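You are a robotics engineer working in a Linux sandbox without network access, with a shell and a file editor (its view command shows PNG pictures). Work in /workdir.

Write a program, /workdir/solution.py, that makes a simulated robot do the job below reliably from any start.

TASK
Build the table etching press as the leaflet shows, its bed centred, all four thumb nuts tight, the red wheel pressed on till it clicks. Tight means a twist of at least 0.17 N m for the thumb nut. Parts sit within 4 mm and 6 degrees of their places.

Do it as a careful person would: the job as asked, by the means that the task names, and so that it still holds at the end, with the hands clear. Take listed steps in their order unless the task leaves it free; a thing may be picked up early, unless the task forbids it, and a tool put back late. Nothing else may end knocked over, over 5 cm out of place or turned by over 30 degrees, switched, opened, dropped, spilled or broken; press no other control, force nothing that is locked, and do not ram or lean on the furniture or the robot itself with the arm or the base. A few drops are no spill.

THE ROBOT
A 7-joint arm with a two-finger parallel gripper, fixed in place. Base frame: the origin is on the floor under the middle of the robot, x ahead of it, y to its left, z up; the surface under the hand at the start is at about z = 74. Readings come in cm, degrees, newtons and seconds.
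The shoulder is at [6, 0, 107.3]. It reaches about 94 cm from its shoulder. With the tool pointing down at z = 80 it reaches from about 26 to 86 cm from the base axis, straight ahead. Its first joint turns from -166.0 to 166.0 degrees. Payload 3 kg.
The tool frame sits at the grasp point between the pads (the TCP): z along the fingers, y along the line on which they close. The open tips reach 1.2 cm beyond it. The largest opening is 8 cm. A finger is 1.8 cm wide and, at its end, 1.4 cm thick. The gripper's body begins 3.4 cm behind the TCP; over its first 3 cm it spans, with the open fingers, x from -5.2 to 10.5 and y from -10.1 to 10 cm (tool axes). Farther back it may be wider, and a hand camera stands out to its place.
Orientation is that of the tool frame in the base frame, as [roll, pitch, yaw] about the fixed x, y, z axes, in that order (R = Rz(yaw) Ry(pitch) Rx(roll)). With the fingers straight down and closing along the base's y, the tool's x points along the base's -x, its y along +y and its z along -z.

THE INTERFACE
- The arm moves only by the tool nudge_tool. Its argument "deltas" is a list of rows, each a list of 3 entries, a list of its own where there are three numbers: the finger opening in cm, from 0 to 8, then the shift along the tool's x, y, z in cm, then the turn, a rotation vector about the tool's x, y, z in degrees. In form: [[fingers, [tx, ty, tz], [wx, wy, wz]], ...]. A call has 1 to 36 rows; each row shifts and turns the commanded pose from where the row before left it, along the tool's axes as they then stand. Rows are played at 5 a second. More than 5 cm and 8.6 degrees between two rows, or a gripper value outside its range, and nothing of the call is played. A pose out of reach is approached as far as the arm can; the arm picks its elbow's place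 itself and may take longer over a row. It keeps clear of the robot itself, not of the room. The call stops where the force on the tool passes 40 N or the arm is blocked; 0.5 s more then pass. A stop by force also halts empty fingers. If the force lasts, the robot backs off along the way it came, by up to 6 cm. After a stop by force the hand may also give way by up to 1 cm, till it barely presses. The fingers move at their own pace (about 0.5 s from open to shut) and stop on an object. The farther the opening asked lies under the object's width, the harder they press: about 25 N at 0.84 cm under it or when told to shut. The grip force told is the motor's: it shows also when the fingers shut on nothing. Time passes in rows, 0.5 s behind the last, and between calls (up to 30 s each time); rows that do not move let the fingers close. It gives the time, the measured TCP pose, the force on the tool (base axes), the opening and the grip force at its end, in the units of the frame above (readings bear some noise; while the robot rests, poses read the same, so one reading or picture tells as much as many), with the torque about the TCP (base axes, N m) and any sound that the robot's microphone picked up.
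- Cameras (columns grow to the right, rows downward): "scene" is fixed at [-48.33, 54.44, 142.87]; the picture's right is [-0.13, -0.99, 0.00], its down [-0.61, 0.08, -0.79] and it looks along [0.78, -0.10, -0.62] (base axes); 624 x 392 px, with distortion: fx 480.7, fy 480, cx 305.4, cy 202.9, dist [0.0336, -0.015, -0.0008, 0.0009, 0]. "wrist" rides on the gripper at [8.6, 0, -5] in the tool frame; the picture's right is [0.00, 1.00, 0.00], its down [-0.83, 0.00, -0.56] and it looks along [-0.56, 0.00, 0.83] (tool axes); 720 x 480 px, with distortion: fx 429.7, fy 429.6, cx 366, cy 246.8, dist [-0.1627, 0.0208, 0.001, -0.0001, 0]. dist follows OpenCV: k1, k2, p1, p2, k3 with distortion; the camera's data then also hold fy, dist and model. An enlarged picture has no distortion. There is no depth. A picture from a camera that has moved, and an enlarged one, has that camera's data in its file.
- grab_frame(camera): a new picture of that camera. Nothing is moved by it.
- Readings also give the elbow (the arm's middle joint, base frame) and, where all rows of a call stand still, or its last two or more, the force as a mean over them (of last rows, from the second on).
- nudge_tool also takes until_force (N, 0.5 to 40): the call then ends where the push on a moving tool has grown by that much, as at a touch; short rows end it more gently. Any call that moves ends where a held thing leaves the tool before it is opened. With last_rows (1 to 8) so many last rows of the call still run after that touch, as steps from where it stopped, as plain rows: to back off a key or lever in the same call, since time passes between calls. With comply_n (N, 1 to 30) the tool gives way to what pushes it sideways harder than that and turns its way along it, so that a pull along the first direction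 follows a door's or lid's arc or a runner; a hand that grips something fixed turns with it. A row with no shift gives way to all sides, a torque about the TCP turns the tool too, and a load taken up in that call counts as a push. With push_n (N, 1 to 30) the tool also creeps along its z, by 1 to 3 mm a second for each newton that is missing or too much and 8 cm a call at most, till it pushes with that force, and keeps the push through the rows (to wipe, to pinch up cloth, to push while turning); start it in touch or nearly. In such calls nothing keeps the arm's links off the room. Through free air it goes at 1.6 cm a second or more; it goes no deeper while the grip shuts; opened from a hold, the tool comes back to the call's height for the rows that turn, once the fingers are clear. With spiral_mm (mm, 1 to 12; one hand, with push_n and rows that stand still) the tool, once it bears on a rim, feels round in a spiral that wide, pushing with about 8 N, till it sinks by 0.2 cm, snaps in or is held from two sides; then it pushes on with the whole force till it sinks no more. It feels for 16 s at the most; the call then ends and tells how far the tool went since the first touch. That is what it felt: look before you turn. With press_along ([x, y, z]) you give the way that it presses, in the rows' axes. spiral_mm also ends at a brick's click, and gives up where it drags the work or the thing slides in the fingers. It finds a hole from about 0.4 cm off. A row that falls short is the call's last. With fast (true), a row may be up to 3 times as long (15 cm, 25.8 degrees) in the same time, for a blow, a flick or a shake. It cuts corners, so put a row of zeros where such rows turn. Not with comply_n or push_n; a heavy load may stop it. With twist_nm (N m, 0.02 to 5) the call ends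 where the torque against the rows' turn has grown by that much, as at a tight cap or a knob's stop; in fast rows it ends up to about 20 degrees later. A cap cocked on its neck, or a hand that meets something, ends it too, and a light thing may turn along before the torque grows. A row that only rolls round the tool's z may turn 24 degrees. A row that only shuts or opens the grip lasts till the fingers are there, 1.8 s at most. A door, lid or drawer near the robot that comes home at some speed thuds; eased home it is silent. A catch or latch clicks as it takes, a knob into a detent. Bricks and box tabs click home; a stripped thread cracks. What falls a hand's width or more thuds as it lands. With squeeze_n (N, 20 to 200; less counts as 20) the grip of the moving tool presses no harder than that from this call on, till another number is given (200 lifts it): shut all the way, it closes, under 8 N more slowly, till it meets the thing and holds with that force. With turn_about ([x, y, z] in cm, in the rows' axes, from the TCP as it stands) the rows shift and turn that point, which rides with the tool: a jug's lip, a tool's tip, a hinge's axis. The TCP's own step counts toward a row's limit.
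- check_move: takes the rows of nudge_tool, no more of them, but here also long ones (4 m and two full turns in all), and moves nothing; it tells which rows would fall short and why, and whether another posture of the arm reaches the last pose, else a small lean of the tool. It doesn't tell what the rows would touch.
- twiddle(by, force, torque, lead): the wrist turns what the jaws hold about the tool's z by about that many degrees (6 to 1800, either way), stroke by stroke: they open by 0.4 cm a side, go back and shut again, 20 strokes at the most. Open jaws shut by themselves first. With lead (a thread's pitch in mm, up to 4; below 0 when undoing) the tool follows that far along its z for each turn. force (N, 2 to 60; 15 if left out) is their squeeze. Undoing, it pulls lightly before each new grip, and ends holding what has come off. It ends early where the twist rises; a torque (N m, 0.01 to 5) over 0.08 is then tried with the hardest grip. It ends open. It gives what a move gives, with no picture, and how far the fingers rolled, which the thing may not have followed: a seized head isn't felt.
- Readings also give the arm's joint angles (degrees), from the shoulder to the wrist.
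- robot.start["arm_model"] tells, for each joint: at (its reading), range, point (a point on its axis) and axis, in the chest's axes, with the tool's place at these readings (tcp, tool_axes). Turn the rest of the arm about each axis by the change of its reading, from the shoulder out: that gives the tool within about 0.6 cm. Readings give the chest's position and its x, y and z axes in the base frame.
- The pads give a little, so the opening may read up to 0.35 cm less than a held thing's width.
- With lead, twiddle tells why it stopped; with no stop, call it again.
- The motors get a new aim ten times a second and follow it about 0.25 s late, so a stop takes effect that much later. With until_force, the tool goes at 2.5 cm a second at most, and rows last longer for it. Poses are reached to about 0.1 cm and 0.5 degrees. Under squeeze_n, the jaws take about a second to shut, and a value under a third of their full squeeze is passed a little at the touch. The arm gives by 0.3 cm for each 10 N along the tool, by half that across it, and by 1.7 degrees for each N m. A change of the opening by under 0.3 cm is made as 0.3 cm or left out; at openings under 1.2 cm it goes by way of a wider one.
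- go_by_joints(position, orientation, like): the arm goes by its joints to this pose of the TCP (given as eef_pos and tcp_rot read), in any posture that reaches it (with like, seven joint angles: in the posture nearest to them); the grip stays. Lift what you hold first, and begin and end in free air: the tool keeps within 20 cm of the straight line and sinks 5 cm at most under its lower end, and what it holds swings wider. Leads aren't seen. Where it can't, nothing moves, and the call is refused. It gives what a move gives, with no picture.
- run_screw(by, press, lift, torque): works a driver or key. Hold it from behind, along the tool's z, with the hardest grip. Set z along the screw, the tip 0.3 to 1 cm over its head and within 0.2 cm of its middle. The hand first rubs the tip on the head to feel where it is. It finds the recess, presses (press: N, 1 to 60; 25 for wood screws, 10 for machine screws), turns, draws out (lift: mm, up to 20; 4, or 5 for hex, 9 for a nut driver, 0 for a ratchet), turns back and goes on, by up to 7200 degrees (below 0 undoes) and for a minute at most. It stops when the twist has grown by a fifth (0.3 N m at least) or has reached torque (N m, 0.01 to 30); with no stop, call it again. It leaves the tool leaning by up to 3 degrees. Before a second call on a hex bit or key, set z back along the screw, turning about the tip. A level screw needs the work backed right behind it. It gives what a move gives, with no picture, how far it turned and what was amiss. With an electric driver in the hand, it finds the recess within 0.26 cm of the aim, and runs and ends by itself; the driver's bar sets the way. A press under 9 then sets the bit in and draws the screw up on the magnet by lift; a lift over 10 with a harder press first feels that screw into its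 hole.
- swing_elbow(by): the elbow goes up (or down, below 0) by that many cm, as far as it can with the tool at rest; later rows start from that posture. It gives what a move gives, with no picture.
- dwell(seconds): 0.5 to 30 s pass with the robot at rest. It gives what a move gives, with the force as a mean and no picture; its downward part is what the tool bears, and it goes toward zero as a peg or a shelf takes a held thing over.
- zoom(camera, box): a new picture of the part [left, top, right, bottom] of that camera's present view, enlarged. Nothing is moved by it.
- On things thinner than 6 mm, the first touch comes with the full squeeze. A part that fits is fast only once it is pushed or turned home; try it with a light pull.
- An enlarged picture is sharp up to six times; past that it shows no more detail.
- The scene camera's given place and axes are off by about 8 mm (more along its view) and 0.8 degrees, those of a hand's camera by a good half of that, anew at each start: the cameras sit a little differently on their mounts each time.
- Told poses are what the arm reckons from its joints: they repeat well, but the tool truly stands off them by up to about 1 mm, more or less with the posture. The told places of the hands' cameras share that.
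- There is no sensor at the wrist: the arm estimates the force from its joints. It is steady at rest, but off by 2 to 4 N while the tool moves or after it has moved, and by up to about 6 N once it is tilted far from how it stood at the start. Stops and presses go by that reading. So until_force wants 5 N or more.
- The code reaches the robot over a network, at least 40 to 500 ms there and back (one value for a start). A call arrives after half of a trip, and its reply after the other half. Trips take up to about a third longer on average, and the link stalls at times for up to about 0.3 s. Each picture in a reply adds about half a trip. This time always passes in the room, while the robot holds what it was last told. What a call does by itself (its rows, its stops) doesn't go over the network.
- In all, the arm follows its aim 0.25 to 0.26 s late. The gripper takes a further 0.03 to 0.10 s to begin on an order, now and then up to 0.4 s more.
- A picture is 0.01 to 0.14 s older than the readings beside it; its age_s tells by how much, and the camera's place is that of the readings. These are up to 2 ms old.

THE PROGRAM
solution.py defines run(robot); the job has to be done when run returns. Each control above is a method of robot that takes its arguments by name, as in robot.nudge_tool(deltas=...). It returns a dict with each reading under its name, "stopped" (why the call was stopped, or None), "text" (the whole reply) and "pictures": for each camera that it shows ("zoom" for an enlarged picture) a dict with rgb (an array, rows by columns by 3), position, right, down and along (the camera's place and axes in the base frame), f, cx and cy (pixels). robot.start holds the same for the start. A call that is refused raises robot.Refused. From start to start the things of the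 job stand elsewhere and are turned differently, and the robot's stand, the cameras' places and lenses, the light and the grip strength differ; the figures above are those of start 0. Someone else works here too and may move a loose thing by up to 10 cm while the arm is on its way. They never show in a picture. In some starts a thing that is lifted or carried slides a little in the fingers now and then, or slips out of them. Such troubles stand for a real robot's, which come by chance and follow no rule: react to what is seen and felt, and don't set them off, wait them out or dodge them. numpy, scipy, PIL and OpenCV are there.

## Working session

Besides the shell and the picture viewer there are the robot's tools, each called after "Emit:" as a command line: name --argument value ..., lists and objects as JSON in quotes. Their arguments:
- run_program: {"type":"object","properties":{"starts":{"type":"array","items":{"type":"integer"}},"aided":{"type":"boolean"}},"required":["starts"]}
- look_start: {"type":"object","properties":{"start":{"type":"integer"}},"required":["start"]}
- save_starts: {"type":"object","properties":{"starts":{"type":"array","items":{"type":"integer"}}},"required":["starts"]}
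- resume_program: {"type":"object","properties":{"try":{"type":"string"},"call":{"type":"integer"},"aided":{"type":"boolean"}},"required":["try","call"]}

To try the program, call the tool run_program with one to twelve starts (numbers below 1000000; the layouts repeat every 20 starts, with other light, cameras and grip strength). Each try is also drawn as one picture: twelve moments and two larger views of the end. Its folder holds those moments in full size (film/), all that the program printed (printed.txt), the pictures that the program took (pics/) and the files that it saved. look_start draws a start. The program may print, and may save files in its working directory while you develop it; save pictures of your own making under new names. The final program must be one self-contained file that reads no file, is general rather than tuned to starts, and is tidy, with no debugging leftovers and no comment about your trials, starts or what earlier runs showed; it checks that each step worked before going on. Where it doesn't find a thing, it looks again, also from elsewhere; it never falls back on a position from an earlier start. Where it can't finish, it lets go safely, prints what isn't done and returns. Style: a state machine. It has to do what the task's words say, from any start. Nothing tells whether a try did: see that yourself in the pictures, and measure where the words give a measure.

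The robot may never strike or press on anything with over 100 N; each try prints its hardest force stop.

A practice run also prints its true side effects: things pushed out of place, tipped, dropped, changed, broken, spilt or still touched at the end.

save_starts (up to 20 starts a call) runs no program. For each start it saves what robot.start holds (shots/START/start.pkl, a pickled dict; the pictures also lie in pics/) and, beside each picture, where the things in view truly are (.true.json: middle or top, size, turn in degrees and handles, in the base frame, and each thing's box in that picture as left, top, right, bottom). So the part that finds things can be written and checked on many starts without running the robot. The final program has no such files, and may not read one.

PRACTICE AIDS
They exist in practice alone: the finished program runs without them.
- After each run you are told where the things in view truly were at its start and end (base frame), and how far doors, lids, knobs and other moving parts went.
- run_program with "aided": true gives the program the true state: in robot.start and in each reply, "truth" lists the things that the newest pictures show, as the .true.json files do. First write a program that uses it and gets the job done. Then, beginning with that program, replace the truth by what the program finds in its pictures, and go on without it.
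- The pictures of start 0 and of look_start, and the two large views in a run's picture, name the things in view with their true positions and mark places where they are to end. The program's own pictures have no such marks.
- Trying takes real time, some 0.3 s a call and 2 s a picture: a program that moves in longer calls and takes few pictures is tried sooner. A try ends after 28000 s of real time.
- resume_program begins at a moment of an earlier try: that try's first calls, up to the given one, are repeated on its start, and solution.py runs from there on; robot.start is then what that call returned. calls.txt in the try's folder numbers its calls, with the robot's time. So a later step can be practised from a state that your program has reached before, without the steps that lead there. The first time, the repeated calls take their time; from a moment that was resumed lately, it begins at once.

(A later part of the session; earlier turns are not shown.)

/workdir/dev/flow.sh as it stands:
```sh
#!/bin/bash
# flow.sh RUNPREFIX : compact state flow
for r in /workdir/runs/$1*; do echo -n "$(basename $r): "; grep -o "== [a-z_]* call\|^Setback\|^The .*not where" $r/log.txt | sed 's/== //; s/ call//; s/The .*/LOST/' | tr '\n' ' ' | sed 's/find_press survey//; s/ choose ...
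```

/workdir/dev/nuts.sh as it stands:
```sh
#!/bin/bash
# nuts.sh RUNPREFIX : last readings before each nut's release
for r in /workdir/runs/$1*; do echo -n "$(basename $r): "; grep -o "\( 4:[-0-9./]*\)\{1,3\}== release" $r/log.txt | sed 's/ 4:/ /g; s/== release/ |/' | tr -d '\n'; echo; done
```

Emit:
run_program --starts '[70,71,72,73,74,75,76,77,78,79]'

```text
start 70: the program ran to its end; ended at 1163 s after 598 calls; force stops 0; side effects: none; picture: runs/022_start70/film.png
truly, at the start (base frame, cm): bronze lower bearing middle [11.0, 62.6, 75.9], turned -45.0 degrees; nylon upper bearing middle [7.9, 55.0, 75.2], turned -85.0 degrees; black yoke middle [17.0, 65.8, 76.2], turned 45.0 degrees; bronze lower bearing middle [8.7, 67.9, 75.4], turned 105.0 degrees; nylon upper bearing middle [21.0, 44.0, 75.0], turned 85.0 degrees; black yoke middle [24.0, 58.7, 76.2], turned 45.0 degrees; dark drive roller middle [30.5, 70.6, 76.5], turned -135.0 degrees; bright top roller middle [25.1, 66.8, 76.5], turned -134.0 degrees; press bed middle [54.9, 36.6, 77.1], turned -45.0 degrees; thumb nut middle [46.1, 17.5, 74.7], turned 20.0 degrees; thumb nut middle [54.4, 24.8, 75.6], turned -166.0 degrees; thumb nut middle [60.2, 30.2, 75.6], turned -45.0 degrees; thumb nut middle [59.6, 16.0, 74.7], turned 141.0 degrees; red hand wheel middle [38.4, 33.9, 77.5], turned 45.0 degrees; table press frame middle [39.2, 50.6, 80.4], turned -45.0 degrees; table press board middle [37.8, 49.1, 75.0], turned -45.0 degrees
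truly, at the end (base frame, cm): bronze lower bearing middle [34.6, 55.4, 77.7], turned -45.0 degrees; nylon upper bearing middle [34.6, 55.3, 82.5], turned 135.0 degrees; black yoke middle [43.9, 46.0, 84.3], turned -45.0 degrees; bronze lower bearing middle [43.8, 45.9, 77.7], turned 134.0 degrees; nylon upper bearing middle [43.9, 46.0, 82.5], turned 135.0 degrees; black yoke middle [34.6, 55.4, 84.3], turned 135.0 degrees; dark drive roller middle [39.8, 49.9, 78.2], turned -136.0 degrees; bright top roller middle [39.3, 50.6, 82.0], turned -135.0 degrees; press bed middle [39.3, 50.5, 81.0], turned 135.0 degrees; thumb nut middle [42.0, 44.1, 85.4], turned -2.0 degrees; thumb nut middle [32.8, 53.5, 85.4], turned -168.0 degrees; thumb nut middle [36.4, 57.1, 85.4], turned -41.0 degrees; thumb nut middle [45.7, 47.7, 85.4], turned 132.0 degrees; red hand wheel middle [46.1, 43.6, 78.2], turned 44.0 degrees; table press frame middle [39.2, 50.6, 80.4], turned -45.0 degrees; table press board middle [37.8, 49.2, 75.0], turned -45.0 degrees
The bronze bearing is not where it was; looking for it.
The press is built.
END calls 598 pics 133 t 1163.3 real 2215 cpu 125 MB 200

start 71: the program ran to its end; ended at 1006 s after 542 calls; force stops 0; side effects: none; picture: runs/022_start71/film.png
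truly, at the start (base frame, cm): bronze lower bearing middle [18.0, 65.6, 75.0], turned -11.0 degrees; nylon upper bearing middle [18.9, 40.2, 75.8], turned 150.0 degrees; black yoke middle [20.5, 55.2, 76.2], turned 45.0 degrees; bronze lower bearing middle [13.0, 57.6, 75.0], turned -55.0 degrees; nylon upper bearing middle [24.4, 34.4, 75.7], turned -44.0 degrees; black yoke middle [27.6, 48.1, 76.2], turned 45.0 degrees; dark drive roller middle [34.0, 60.0, 76.5], turned -135.0 degrees; bright top roller middle [28.6, 56.2, 76.5], turned -134.0 degrees; press bed middle [60.7, 26.5, 77.1], turned -55.0 degrees; thumb nut middle [51.9, 7.6, 74.9], turned 46.0 degrees; thumb nut middle [62.1, 11.5, 74.7], turned -121.0 degrees; thumb nut middle [66.1, 18.2, 75.6], turned 114.0 degrees; thumb nut middle [68.5, 10.6, 74.7], turned -22.0 degrees; red hand wheel middle [41.9, 23.3, 77.5], turned 45.0 degrees; table press frame middle [42.8, 40.0, 80.4], turned -45.0 degrees; table press board middle [41.4, 38.5, 75.0], turned -45.0 degrees
truly, at the end (base frame, cm): bronze lower bearing middle [47.5, 35.3, 77.7], turned -45.0 degrees; nylon upper bearing middle [47.5, 35.3, 82.5], turned 135.0 degrees; black yoke middle [38.2, 44.6, 84.3], turned -45.0 degrees; bronze lower bearing middle [38.1, 44.6, 77.7], turned -45.0 degrees; nylon upper bearing middle [38.1, 44.6, 82.5], turned -45.0 degrees; black yoke middle [47.5, 35.2, 84.3], turned 135.0 degrees; dark drive roller middle [43.5, 39.3, 78.2], turned -134.0 degrees; bright top roller middle [42.8, 39.8, 82.0], turned 45.0 degrees; press bed middle [42.9, 40.0, 81.0], turned 135.0 degrees; thumb nut middle [45.7, 33.4, 85.4], turned 67.0 degrees; thumb nut middle [40.0, 46.4, 85.4], turned -54.0 degrees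; thumb nut middle [49.3, 37.1, 85.4], turned 146.0 degrees; thumb nut middle [36.3, 42.8, 85.4], turned -18.0 degrees; red hand wheel middle [49.8, 33.1, 78.2], turned 46.0 degrees; table press frame middle [42.8, 39.9, 80.4], turned -45.0 degrees; table press board middle [41.4, 38.5, 75.0], turned -45.0 degrees
The press is built.
END calls 542 pics 124 t 1006.2 real 1995 cpu 112 MB 196

start 72: the program ran to its end; ended at 1045 s after 577 calls; force stops 0; side effects: none; picture: runs/022_start72/film.png
truly, at the start (base frame, cm): bronze lower bearing middle [9.7, 71.8, 75.0], turned 53.0 degrees; nylon upper bearing middle [19.5, 51.5, 75.2], turned 131.0 degrees; black yoke middle [20.5, 69.3, 76.2], turned 45.0 degrees; bronze lower bearing middle [18.4, 62.2, 75.9], turned -45.0 degrees; nylon upper bearing middle [25.8, 54.8, 76.1], turned -45.0 degrees; black yoke middle [27.6, 62.2, 76.2], turned 45.0 degrees; dark drive roller middle [34.0, 74.2, 76.5], turned -135.0 degrees; bright top roller middle [28.6, 70.4, 76.5], turned -134.0 degrees; press bed middle [55.9, 38.2, 77.1], turned -45.0 degrees; thumb nut middle [70.0, 34.6, 74.9], turned 72.0 degrees; thumb nut middle [59.3, 29.3, 75.6], turned -45.0 degrees; thumb nut middle [62.6, 32.4, 75.6], turned 102.0 degrees; thumb nut middle [45.3, 27.8, 75.2], turned -49.0 degrees; red hand wheel middle [41.9, 37.4, 77.5], turned 45.0 degrees; table press frame middle [42.8, 54.1, 80.4], turned -45.0 degrees; table press board middle [41.4, 52.7, 75.0], turned -45.0 degrees
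truly, at the end (base frame, cm): bronze lower bearing middle [38.2, 58.9, 77.7], turned -45.0 degrees; nylon upper bearing middle [38.2, 58.8, 82.5], turned 135.0 degrees; black yoke middle [47.6, 49.5, 84.3], turned -45.0 degrees; bronze lower bearing middle [47.6, 49.5, 77.7], turned -45.0 degrees; nylon upper bearing middle [47.5, 49.5, 82.5], turned 135.0 degrees; black yoke middle [38.3, 58.9, 84.3], turned 135.0 degrees; dark drive roller middle [43.6, 53.5, 78.2], turned -135.0 degrees; bright top roller middle [42.9, 54.2, 82.0], turned -135.0 degrees; press bed middle [43.0, 54.2, 81.0], turned 135.0 degrees; thumb nut middle [36.4, 57.0, 85.4], turned 90.0 degrees; thumb nut middle [49.4, 51.3, 85.4], turned -39.0 degrees; thumb nut middle [40.1, 60.6, 85.4], turned 91.0 degrees; thumb nut middle [45.7, 47.6, 85.4], turned -37.0 degrees; red hand wheel middle [49.9, 47.2, 78.2], turned 45.0 degrees; table press frame middle [42.9, 54.1, 80.4], turned -45.0 degrees; table press board middle [41.4, 52.7, 75.0], turned -45.0 degrees
Setback: a move was stopped: stopped in row 4: the held thing left the tool; the commanded pose is now the measured one
The nylon bearing is not where it was; looking for it.
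Setback: a move was stopped: stopped in row 5: the held thing left the tool; the commanded pose is now the measured one
The thumb nut is not where it was; looking for it.
The press is built.
END calls 577 pics 130 t 1044.5 real 1973 cpu 106 MB 200

start 73: the program ran to its end; ended at 1143 s after 545 calls; force stops 0; side effects: none; picture: runs/022_start73/film.png
truly, at the start (base frame, cm): bronze lower bearing middle [8.9, 68.2, 75.0], turned 108.0 degrees; nylon upper bearing middle [12.7, 49.6, 76.1], turned 73.0 degrees; black yoke middle [13.4, 62.2, 76.2], turned 45.0 degrees; bronze lower bearing middle [11.3, 55.2, 75.9], turned -45.0 degrees; nylon upper bearing middle [22.9, 36.2, 75.8], turned 162.0 degrees; black yoke middle [20.5, 55.2, 76.2], turned 45.0 degrees; dark drive roller middle [26.9, 67.1, 76.5], turned -135.0 degrees; bright top roller middle [21.6, 63.3, 76.5], turned -134.0 degrees; press bed middle [55.7, 37.0, 76.9], turned 148.0 degrees; thumb nut middle [36.1, 25.4, 75.6], turned -152.0 degrees; thumb nut middle [54.6, 14.6, 74.7], turned 84.0 degrees; thumb nut middle [56.3, 19.5, 74.7], turned 71.0 degrees; thumb nut middle [39.8, 21.6, 75.6], turned -52.0 degrees; red hand wheel middle [34.8, 30.3, 77.5], turned 45.0 degrees; table press frame middle [35.7, 47.0, 80.4], turned -45.0 degrees; table press board middle [34.3, 45.6, 75.0], turned -45.0 degrees
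truly, at the end (base frame, cm): bronze lower bearing middle [40.4, 42.4, 77.7], turned -45.0 degrees; nylon upper bearing middle [31.1, 51.8, 82.5], turned -45.0 degrees; black yoke middle [31.1, 51.8, 84.3], turned -45.0 degrees; bronze lower bearing middle [31.1, 51.8, 77.7], turned -45.0 degrees; nylon upper bearing middle [40.4, 42.4, 82.5], turned 135.0 degrees; black yoke middle [40.5, 42.4, 84.3], turned 135.0 degrees; dark drive roller middle [36.4, 46.5, 78.2], turned -135.0 degrees; bright top roller middle [35.8, 47.1, 82.0], turned -135.0 degrees; press bed middle [35.8, 47.1, 81.0], turned -45.0 degrees; thumb nut middle [38.6, 40.5, 85.4], turned 137.0 degrees; thumb nut middle [32.9, 53.6, 85.4], turned 96.0 degrees; thumb nut middle [42.2, 44.2, 85.4], turned 146.0 degrees; thumb nut middle [29.2, 49.9, 85.4], turned -89.0 degrees; red hand wheel middle [42.7, 40.2, 78.2], turned 45.0 degrees; table press frame middle [35.7, 47.1, 80.4], turned -45.0 degrees; table press board middle [34.3, 45.6, 75.0], turned -45.0 degrees
The press is built.
END calls 545 pics 127 t 1142.8 real 2279 cpu 118 MB 197

start 74: the program ran to its end; ended at 1202 s after 579 calls; force stops 0; side effects: none; picture: runs/022_start74/film.png
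truly, at the start (base frame, cm): bronze lower bearing middle [16.6, 60.7, 75.9], turned 41.0 degrees; nylon upper bearing middle [15.1, 51.3, 75.8], turned 9.0 degrees; black yoke middle [20.5, 62.2, 76.2], turned 45.0 degrees; bronze lower bearing middle [13.4, 69.0, 75.0], turned 137.0 degrees; nylon upper bearing middle [28.7, 38.2, 75.8], turned 76.0 degrees; black yoke middle [27.6, 55.2, 76.2], turned 45.0 degrees; dark drive roller middle [34.0, 67.1, 76.5], turned -135.0 degrees; bright top roller middle [28.6, 63.3, 76.5], turned -134.0 degrees; press bed middle [52.6, 29.1, 77.1], turned -45.0 degrees; thumb nut middle [61.7, 42.2, 75.6], turned -170.0 degrees; thumb nut middle [61.5, 18.2, 74.7], turned -3.0 degrees; thumb nut middle [63.8, 23.8, 75.6], turned -78.0 degrees; thumb nut middle [69.9, 30.4, 75.6], turned 123.0 degrees; red hand wheel middle [41.9, 30.3, 77.5], turned 45.0 degrees; table press frame middle [42.8, 47.0, 80.4], turned -45.0 degrees; table press board middle [41.4, 45.6, 75.0], turned -45.0 degrees
truly, at the end (base frame, cm): bronze lower bearing middle [47.4, 42.4, 77.7], turned -45.0 degrees; nylon upper bearing middle [38.1, 51.8, 82.5], turned -45.0 degrees; black yoke middle [47.5, 42.4, 84.3], turned -45.0 degrees; bronze lower bearing middle [38.1, 51.8, 77.7], turned 135.0 degrees; nylon upper bearing middle [47.4, 42.4, 82.5], turned 135.0 degrees; black yoke middle [38.0, 51.8, 84.3], turned 135.0 degrees; dark drive roller middle [43.4, 46.5, 78.2], turned -135.0 degrees; bright top roller middle [42.8, 47.2, 82.0], turned -135.0 degrees; press bed middle [42.8, 47.0, 81.0], turned 135.0 degrees; thumb nut middle [39.9, 53.6, 85.4], turned 166.0 degrees; thumb nut middle [45.6, 40.6, 85.4], turned 49.0 degrees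; thumb nut middle [49.3, 44.2, 85.4], turned -60.0 degrees; thumb nut middle [36.3, 49.9, 85.4], turned 104.0 degrees; red hand wheel middle [49.7, 40.2, 78.2], turned 45.0 degrees; table press frame middle [42.8, 47.1, 80.4], turned -45.0 degrees; table press board middle [41.4, 45.6, 75.0], turned -45.0 degrees
Setback: a move was stopped: stopped in row 4: the held thing left the tool; the commanded pose is now the measured one
The bronze bearing is not where it was; looking for it.
Setback: a move was stopped: stopped in row 4: the held thing left the tool; the commanded pose is now the measured one
The yoke is not where it was; looking for it.
The press is built.
END calls 579 pics 131 t 1202.2 real 2288 cpu 122 MB 205

start 75: the program ran to its end; ended at 1159 s after 583 calls; force stops 0; side effects: none; picture: runs/022_start75/film.png
truly, at the start (base frame, cm): bronze lower bearing middle [14.4, 74.5, 75.0], turned -86.0 degrees; nylon upper bearing middle [-2.5, 66.6, 75.2], turned 171.0 degrees; black yoke middle [17.0, 65.8, 76.2], turned 45.0 degrees; bronze lower bearing middle [13.8, 60.7, 75.9], turned 71.0 degrees; nylon upper bearing middle [23.8, 51.2, 76.1], turned 122.0 degrees; black yoke middle [24.0, 58.7, 76.2], turned 45.0 degrees; dark drive roller middle [30.5, 70.6, 76.5], turned -135.0 degrees; bright top roller middle [25.1, 66.8, 76.5], turned -134.0 degrees; press bed middle [52.3, 34.6, 77.1], turned -45.0 degrees; thumb nut middle [53.2, 12.5, 74.7], turned 17.0 degrees; thumb nut middle [61.9, 23.2, 74.7], turned 0.0 degrees; thumb nut middle [61.8, 30.3, 75.6], turned 109.0 degrees; thumb nut middle [56.9, 16.3, 74.7], turned 13.0 degrees; red hand wheel middle [38.4, 33.9, 77.5], turned 45.0 degrees; table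 press frame middle [39.2, 50.6, 80.4], turned -45.0 degrees
truly, at the end (base frame, cm): bronze lower bearing middle [34.6, 55.4, 77.7], turned 135.0 degrees; nylon upper bearing middle [44.0, 45.9, 82.5], turned 135.0 degrees; black yoke middle [44.0, 46.0, 84.3], turned -45.0 degrees; bronze lower bearing middle [44.0, 45.9, 77.7], turned -45.0 degrees; nylon upper bearing middle [34.7, 55.3, 82.5], turned 135.0 degrees; black yoke middle [34.6, 55.4, 84.3], turned 135.0 degrees; dark drive roller middle [39.9, 50.0, 78.2], turned -135.0 degrees; bright top roller middle [39.2, 50.6, 82.0], turned 45.0 degrees; press bed middle [39.3, 50.6, 81.0], turned 135.0 degrees; thumb nut middle [42.1, 44.1, 85.4], turned 48.0 degrees; thumb nut middle [45.8, 47.8, 85.4], turned 20.0 degrees; thumb nut middle [36.5, 57.1, 85.4], turned 131.0 degrees; thumb nut middle [32.8, 53.5, 85.4], turned 0.0 degrees; red hand wheel middle [46.2, 43.7, 78.2], turned 45.0 degrees; table press frame middle [39.3, 50.6, 80.4], turned -45.0 degrees; table press board middle [37.9, 49.2, 75.0], turned -45.0 degrees
The bronze bearing is not where it was; looking for it.
Setback: the thumb nut did not go in
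The press is built.
END calls 583 pics 129 t 1159.2 real 2311 cpu 106 MB 201

start 76: the program ran to its end; ended at 1015 s after 574 calls; force stops 0; side effects: none; picture: runs/022_start76/film.png
truly, at the start (base frame, cm): bronze lower bearing middle [23.5, 58.2, 75.9], turned 76.0 degrees; nylon upper bearing middle [19.4, 53.8, 75.8], turned -84.0 degrees; black yoke middle [27.6, 62.2, 76.2], turned 45.0 degrees; bronze lower bearing middle [16.9, 65.1, 75.0], turned -104.0 degrees; nylon upper bearing middle [35.7, 35.7, 75.0], turned -99.0 degrees; black yoke middle [34.6, 55.2, 76.2], turned 45.0 degrees; dark drive roller middle [41.1, 67.1, 76.5], turned -135.0 degrees; bright top roller middle [35.7, 63.3, 76.5], turned -134.0 degrees; press bed middle [62.9, 31.1, 77.1], turned -45.0 degrees; thumb nut middle [62.4, 11.7, 74.7], turned -72.0 degrees; thumb nut middle [73.6, 19.5, 74.7], turned 13.0 degrees; thumb nut middle [70.8, 26.7, 75.6], turned -45.0 degrees; thumb nut middle [52.5, 18.3, 74.7], turned 62.0 degrees; red hand wheel middle [49.0, 30.3, 77.5], turned 45.0 degrees
truly, at the end (base frame, cm): bronze lower bearing middle [54.7, 42.3, 77.7], turned 135.0 degrees; nylon upper bearing middle [45.3, 51.7, 82.5], turned -45.0 degrees; black yoke middle [45.3, 51.7, 84.3], turned -45.0 degrees; bronze lower bearing middle [45.3, 51.7, 77.7], turned 135.0 degrees; nylon upper bearing middle [54.6, 42.3, 82.5], turned -45.0 degrees; black yoke middle [54.7, 42.4, 84.3], turned 135.0 degrees; dark drive roller middle [50.6, 46.4, 78.2], turned -135.0 degrees; bright top roller middle [49.9, 47.0, 82.0], turned 45.0 degrees; press bed middle [50.0, 47.0, 81.0], turned 135.0 degrees; thumb nut middle [56.5, 44.1,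 85.4], turned 6.0 degrees; thumb nut middle [47.2, 53.5, 85.4], turned 2.0 degrees; thumb nut middle [52.8, 40.5, 85.4], turned -47.0 degrees; thumb nut middle [43.5, 49.8, 85.4], turned 48.0 degrees; red hand wheel middle [56.9, 40.0, 78.2], turned 45.0 degrees; table press frame middle [50.0, 47.0, 80.4], turned -45.0 degrees; table press board middle [48.5, 45.6, 75.0], turned -45.0 degrees
The thumb nut is not where it was; looking for it.
The press is built.
END calls 574 pics 127 t 1015.1 real 2006 cpu 101 MB 201

start 77: the program ran to its end; ended at 1083 s after 569 calls; force stops 0; side effects: none; picture: runs/022_start77/film.png
truly, at the start (base frame, cm): bronze lower bearing middle [10.3, 73.0, 75.0], turned 9.0 degrees; nylon upper bearing middle [5.7, 50.3, 75.2], turned 87.0 degrees; black yoke middle [13.4, 62.2, 76.2], turned 45.0 degrees; bronze lower bearing middle [7.6, 61.0, 75.9], turned 20.0 degrees; nylon upper bearing middle [18.7, 47.7, 76.1], turned -45.0 degrees; black yoke middle [20.5, 55.2, 76.2], turned 45.0 degrees; dark drive roller middle [26.9, 67.1, 76.5], turned -135.0 degrees; bright top roller middle [21.6, 63.3, 76.5], turned -134.0 degrees; press bed middle [48.8, 31.1, 77.1], turned -45.0 degrees; thumb nut middle [51.0, 10.9, 74.7], turned -136.0 degrees; thumb nut middle [49.3, 20.4, 75.6], turned 34.0 degrees; thumb nut middle [56.6, 26.7, 75.6], turned -45.0 degrees; thumb nut middle [62.5, 18.5, 74.7], turned -144.0 degrees; red hand wheel middle [34.8, 30.3, 77.5], turned 45.0 degrees; table press frame middle [35.7, 47.0, 80.4], turned -45.0 degrees; table press board middle [34.3, 45.6, 75.0], turned -45.0 degrees
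truly, at the end (base frame, cm): bronze lower bearing middle [40.4, 42.5, 77.7], turned -45.0 degrees; nylon upper bearing middle [40.4, 42.4, 82.5], turned -45.0 degrees; black yoke middle [40.4, 42.5, 84.3], turned -45.0 degrees; bronze lower bearing middle [31.1, 51.8, 77.7], turned -45.0 degrees; nylon upper bearing middle [31.1, 51.8, 82.5], turned -45.0 degrees; black yoke middle [31.1, 51.7, 84.3], turned 136.0 degrees; dark drive roller middle [36.4, 46.5, 78.2], turned -135.0 degrees; bright top roller middle [35.7, 47.0, 82.0], turned 45.0 degrees; press bed middle [35.8, 47.1, 81.0], turned 135.0 degrees; thumb nut middle [38.6, 40.6, 85.4], turned -118.0 degrees; thumb nut middle [29.3, 49.9, 85.4], turned 39.0 degrees; thumb nut middle [32.9, 53.6, 85.4], turned -50.0 degrees; thumb nut middle [42.3, 44.2, 85.4], turned -155.0 degrees; red hand wheel middle [42.7, 40.2, 78.2], turned 45.0 degrees; table press frame middle [35.8, 47.1, 80.4], turned -45.0 degrees; table press board middle [34.3, 45.6, 75.0], turned -45.0 degrees
The nylon bearing is not where it was; looking for it.
The press is built.
END calls 569 pics 127 t 1082.9 real 2201 cpu 107 MB 197

start 78: the program ran to its end; ended at 1174 s after 619 calls; force stops 0; side effects: none; picture: runs/022_start78/film.png
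truly, at the start (base frame, cm): bronze lower bearing middle [21.6, 59.0, 75.9], turned -45.0 degrees; nylon upper bearing middle [14.4, 60.9, 75.0], turned -25.0 degrees; black yoke middle [27.6, 62.2, 76.2], turned 45.0 degrees; bronze lower bearing middle [27.4, 56.4, 75.9], turned -1.0 degrees; nylon upper bearing middle [32.9, 47.7, 76.1], turned -45.0 degrees; black yoke middle [34.6, 55.2, 76.2], turned 45.0 degrees; dark drive roller middle [41.1, 67.1, 76.5], turned -135.0 degrees; bright top roller middle [35.7, 63.3, 76.5], turned -134.0 degrees; press bed middle [62.6, 37.7, 76.9], turned -44.0 degrees; thumb nut middle [67.4, 11.5, 74.7], turned 67.0 degrees; thumb nut middle [69.6, 17.4, 74.7], turned 26.0 degrees; thumb nut middle [65.0, 23.0, 75.6], turned 88.0 degrees; thumb nut middle [76.2, 17.5, 74.7], turned 62.0 degrees; red hand wheel middle [49.0, 30.3, 77.5], turned 45.0 degrees
truly, at the end (base frame, cm): bronze lower bearing middle [45.3, 51.8, 77.7], turned -45.0 degrees; nylon upper bearing middle [54.6, 42.4, 82.5], turned -45.0 degrees; black yoke middle [45.4, 51.8, 84.3], turned -46.0 degrees; bronze lower bearing middle [54.7, 42.4, 77.7], turned -45.0 degrees; nylon upper bearing middle [45.3, 51.8, 82.5], turned 135.0 degrees; black yoke middle [54.6, 42.5, 84.3], turned 135.0 degrees; dark drive roller middle [50.6, 46.5, 78.2], turned -135.0 degrees; bright top roller middle [49.9, 47.0, 82.0], turned 45.0 degrees; press bed middle [50.1, 47.1, 81.0], turned -46.0 degrees; thumb nut middle [52.8, 40.5, 85.4], turned 101.0 degrees; thumb nut middle [56.5, 44.2, 85.4], turned 46.0 degrees; thumb nut middle [43.5, 49.9, 85.4], turned 112.0 degrees; thumb nut middle [47.2, 53.6, 85.4], turned 50.0 degrees; red hand wheel middle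 [56.9, 40.1, 78.2], turned 45.0 degrees; table press frame middle [50.0, 47.1, 80.4], turned -45.0 degrees; table press board middle [48.6, 45.6, 75.0], turned -45.0 degrees
The press is built.
END calls 619 pics 122 t 1174.2 real 2438 cpu 101 MB 201

start 79: the program ran to its end; ended at 1247 s after 730 calls; force stops 0; side effects: none; picture: runs/022_start79/film.png
truly, at the start (base frame, cm): bronze lower bearing middle [19.7, 60.7, 75.0], turned 119.0 degrees; nylon upper bearing middle [9.2, 57.6, 75.2], turned -162.0 degrees; black yoke middle [24.0, 51.6, 76.2], turned 45.0 degrees; bronze lower bearing middle [15.5, 52.5, 75.6], turned 20.0 degrees; nylon upper bearing middle [27.1, 32.3, 75.8], turned 106.0 degrees; black yoke middle [31.1, 44.5, 76.2], turned 45.0 degrees; dark drive roller middle [37.5, 56.5, 76.5], turned -135.0 degrees; bright top roller middle [32.2, 52.7, 76.5], turned -134.0 degrees; press bed middle [59.4, 20.5, 77.1], turned -45.0 degrees; thumb nut middle [52.1, 4.6, 74.7], turned -4.0 degrees; thumb nut middle [65.1, 7.2, 74.7], turned 176.0 degrees; thumb nut middle [69.4, 10.4, 74.7], turned -52.0 degrees; thumb nut middle [63.0, 1.9, 74.7], turned 93.0 degrees; red hand wheel middle [45.5, 19.7, 77.5], turned 45.0 degrees; table press frame middle [46.3, 36.4, 80.4], turned -45.0 degrees; table press board middle [44.9, 35.0, 75.0], turned -45.0 degrees
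truly, at the end (base frame, cm): bronze lower bearing middle [41.7, 41.2, 77.7], turned 135.0 degrees; nylon upper bearing middle [41.7, 41.1, 82.5], turned 135.0 degrees; black yoke middle [41.7, 41.2, 84.3], turned -45.0 degrees; bronze lower bearing middle [51.0, 31.8, 77.7], turned -45.0 degrees; nylon upper bearing middle [51.1, 31.7, 82.5], turned -45.0 degrees; black yoke middle [51.1, 31.9, 84.3], turned 135.0 degrees; dark drive roller middle [47.0, 35.8, 78.2], turned -135.0 degrees; bright top roller middle [46.4, 36.4, 82.0], turned 45.0 degrees; press bed middle [46.4, 36.5, 81.0], turned -46.0 degrees; thumb nut middle [52.9, 33.6, 85.4], turned 4.0 degrees; thumb nut middle [43.5, 43.0, 85.4], turned -112.0 degrees; thumb nut middle [49.2, 30.0, 85.4], turned 95.0 degrees; thumb nut middle [39.9, 39.3, 85.4], turned 111.0 degrees; red hand wheel middle [53.2, 29.5, 78.2], turned 45.0 degrees; table press frame middle [46.4, 36.5, 80.4], turned -45.0 degrees; table press board middle [44.9, 35.0, 75.0], turned -45.0 degrees
The nylon bearing is not where it was; looking for it.
Setback: a move was stopped: stopped in row 3: the held thing left the tool; the commanded pose is now the measured one
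The yoke is not where it was; looking for it.
Setback: a move was stopped: stopped in row 4: the held thing left the tool; the commanded pose is now the measured one
The thumb nut is not where it was; looking for it.
Setback: a move was stopped: stopped in row 4: the held thing left the tool; the commanded pose is now the measured one
The thumb nut is not where it was; looking for it.
Setback: a move was stopped: stopped in row 1: the held thing left the tool; the commanded pose is now the measured one
The thumb nut is not where it was; looking for it.
The press is built.
END calls 730 pics 162 t 1247.2 real 2337 cpu 136 MB 204
```

```bash
cd /workdir; cp -r src src_022; dev/nuts.sh 022; dev/flow.sh 022 | sed 's/| OK/./g'; grep -c "heard: snap" runs/022*/log.txt | cut -d: -f2 | tr '\n' ' '; echo; grep -h "stop:" runs/022*/log.txt | sed 's/.*stop: //; s/in row [0-9]*//' | cut -c1-75 | sort | uniq -c; grep -h -o "heard: [a-z, ]*" runs/02[12]*/log.txt | sort | uniq -c; for f in runs/02[12]*/log.txt; do awk '/^== /{s=$2" "$9} /thud/{print s}' $f; done | sort | uniq -c; for f in runs/02[12]*/log.txt; do awk '/^== /{s=$2" "$9} /force on the tool changed/{print s}' $f; done | sort | uniq -c
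```

```text
022_start70:  -0.33/2.30 -0.29/2.30 -0.42/2.35 | -0.50/2.27 -0.44/2.30 -0.39/2.35 | -0.58/2.27 -0.45/2.30 -0.39/2.35 | -0.52/2.24 -0.59/2.27 -0.39/2.30 |
022_start71:  -0.36/2.26 -0.38/2.26 -0.32/2.31 | -0.39/2.37 -0.33/2.39 | -0.37/2.26 -0.53/2.26 -0.32/2.31 | -0.40/2.26 -0.35/2.26 -0.53/2.31 |
022_start72:  -0.56/2.30 -0.40/2.32 -0.32/2.36 | -0.29/2.39 -0.28/2.40 | -0.32/2.33 -0.48/2.35 -0.37/2.38 | -0.45/2.29 -0.48/2.32 -0.49/2.36 |
022_start73:  -0.23/2.26 -0.43/2.30 | -0.51/2.26 -0.58/2.26 -0.41/2.30 | -0.42/2.26 -0.39/2.26 -0.37/2.30 | -0.39/2.34 |
022_start74:  -0.25/2.27 -0.26/2.27 -0.30/2.31 | -0.43/2.27 -0.20/2.31 | -0.27/2.29 -0.11/2.33 | -0.37/2.27 -0.46/2.29 -0.23/2.33 |
022_start75:  -0.30/2.27 -0.31/2.30 -0.39/2.37 | -0.41/2.34 | -0.21/2.27 -0.43/2.30 -0.39/2.34 | -0.38/2.27 -0.30/2.30 -0.18/2.37 |
022_start76:  -0.30/2.36 -0.12/2.39 | -0.27/2.24 -0.41/2.26 -0.36/2.32 | -0.33/2.24 -0.40/2.26 -0.52/2.30 | 0.00/2.26 -0.29/2.26 -0.36/2.30 |
022_start77:  -0.31/2.24 -0.29/2.27 -0.31/2.32 | -0.17/2.24 -0.30/2.27 -0.22/2.30 | -0.38/2.24 -0.29/2.27 -0.41/2.30 | -0.24/2.24 -0.35/2.27 -0.18/2.30 |
022_start78:  -0.39/2.26 -0.35/2.29 -0.62/2.34 | -0.28/2.26 -0.52/2.26 -0.42/2.31 | -0.33/2.26 -0.49/2.26 -0.14/2.31 | -0.43/2.37 -0.35/2.39 |
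022_start79:  -0.43/2.25 -0.42/2.28 -0.35/2.32 | -0.06/2.25 -0.24/2.25 -0.44/2.30 | -0.30/2.25 -0.24/2.27 -0.35/2.31 | -0.36/2.25 -0.53/2.25 -0.44/2.30 |
022_start70: .| ap grip locate LOST survey..| clear_way..| ap locate OK ph| ap grip carry set_down locate ap locate OK ph..| A T rc| A T rc| A T rc| A T rc| A press_wheel rc| finish 
022_start71: | ap grip carry set_down locate OK| survey..| clear_way......| A T rc| A T rc| A T rc| ap A T rc| A press_wheel rc| finish 
022_start72: ...| clear_way... ph| ap grip carry ! LOST survey. ph..| A T rc| A T rc| A T rc| ap grip carry set_down locate ap grip ! LOST survey| A T rc| A press_wheel rc| finish 
022_start73: .| ap grip carry set_down locate OK.| clear_way... ph| ap OK ph..| A T rc| A T rc| A T rc| A T rc| A press_wheel rc| finish 
022_start74: .| ap grip carry set_down locate ap grip ! LOST survey..| clear_way... ph. ph| ap grip ! LOST survey..| A T rc| A T rc| A T T rc| A T rc| A press_wheel rc| finish 
022_start75: | ap locate LOST survey...| clear_way... ph. ph..| A T rc| A T rc| A T rc| A ! ci T rc| A press_wheel rc| finish 
022_start76: ...| clear_way... ph| ap grip carry set_down locate OK ph..| A T rc| A T rc| A T rc| ap grip locate LOST survey| A T rc| A press_wheel rc| finish 
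022_start77: ...| clear_way..| ap locate LOST survey. ph. ph..| A T T rc| A T rc| A T rc| A T rc| A press_wheel rc| finish 
022_start78: ...| clear_way... ph| ap grip carry set_down locate OK ph..| A T T T rc| A T rc| A T rc| A T rc| A press_wheel rc| finish 
022_start79: ...| clear_way... ph| ap grip locate LOST survey| ap grip carry set_down locate OK ph.| ap grip carry ! LOST survey.| ap grip ! LOST survey| A T rc| A T rc| A T rc| ap grip carry set_down locate ap grip carry set_down ! LOST survey| ap grip carry ! LOST survey| ap grip carry set_down locate ap grip carry set_down locate A T rc| A press_wheel rc| finish 
1 1 1 1 1 1 1 1 1 1 
     10 None ['heard: snap']
     10 stopped : the force on the tool changed by as much as was asked; the comman
      8 stopped : the held thing left the tool; the commanded pose is now the measu
     44 stopped : the torque grew by the amount asked; the commanded pose is now th
     20 heard: snap
      2 heard: thud
      1 carry yoke
      1 set_down thumb
      7 grip thumb
      1 insert bronze
      2 insert dark
     13 insert thumb
```

View /workdir/runs/022_start79/film.png

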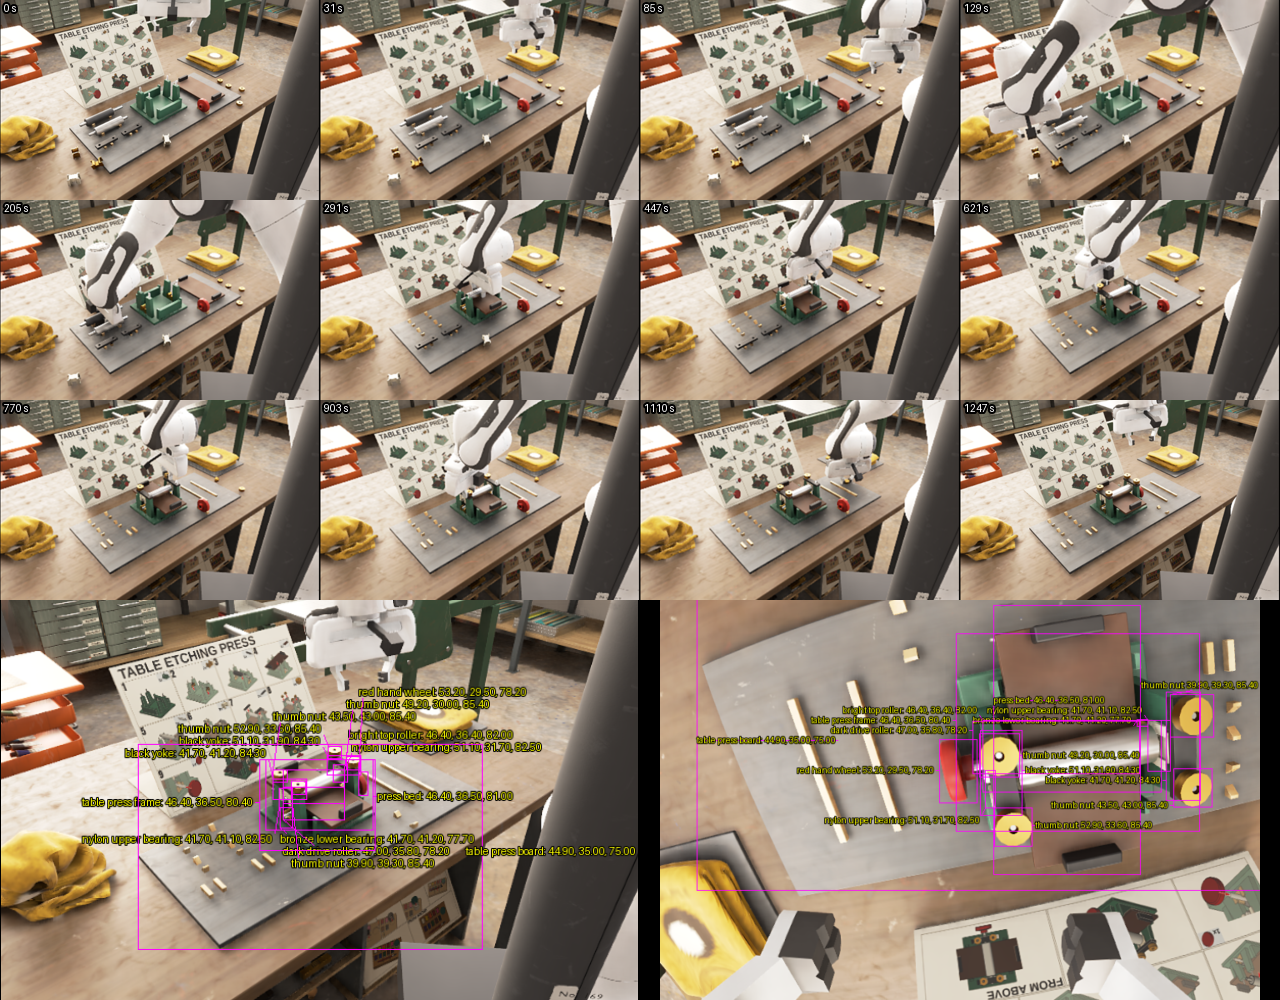

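```bash
cd /workdir && cat dev/build.sh && diff -r src src_022 && dev/build.sh final && wc solution.py && awk 'length>120' solution.py | head; grep -n -i -E "hook|debug|truth|open\(|pickle|start [0-9]|trial|TODO" solution.py | head -20
```

```text
#!/bin/bash
# build.sh [final | RESUME_PKL]
cd /workdir
if [ "$1" = final ]; then cat src/[0-8]*.py > solution.py
else cat src/[0-8]*.py dev/hook.py > solution.py; [ -n "$1" ] && echo "_RESUME='$(realpath $1)'" >> solution.py; fi
python3 -c "exec(open('solution.py').read())" && wc -l solution.py
1823 solution.py
 1823 10264 86053 solution.py
```

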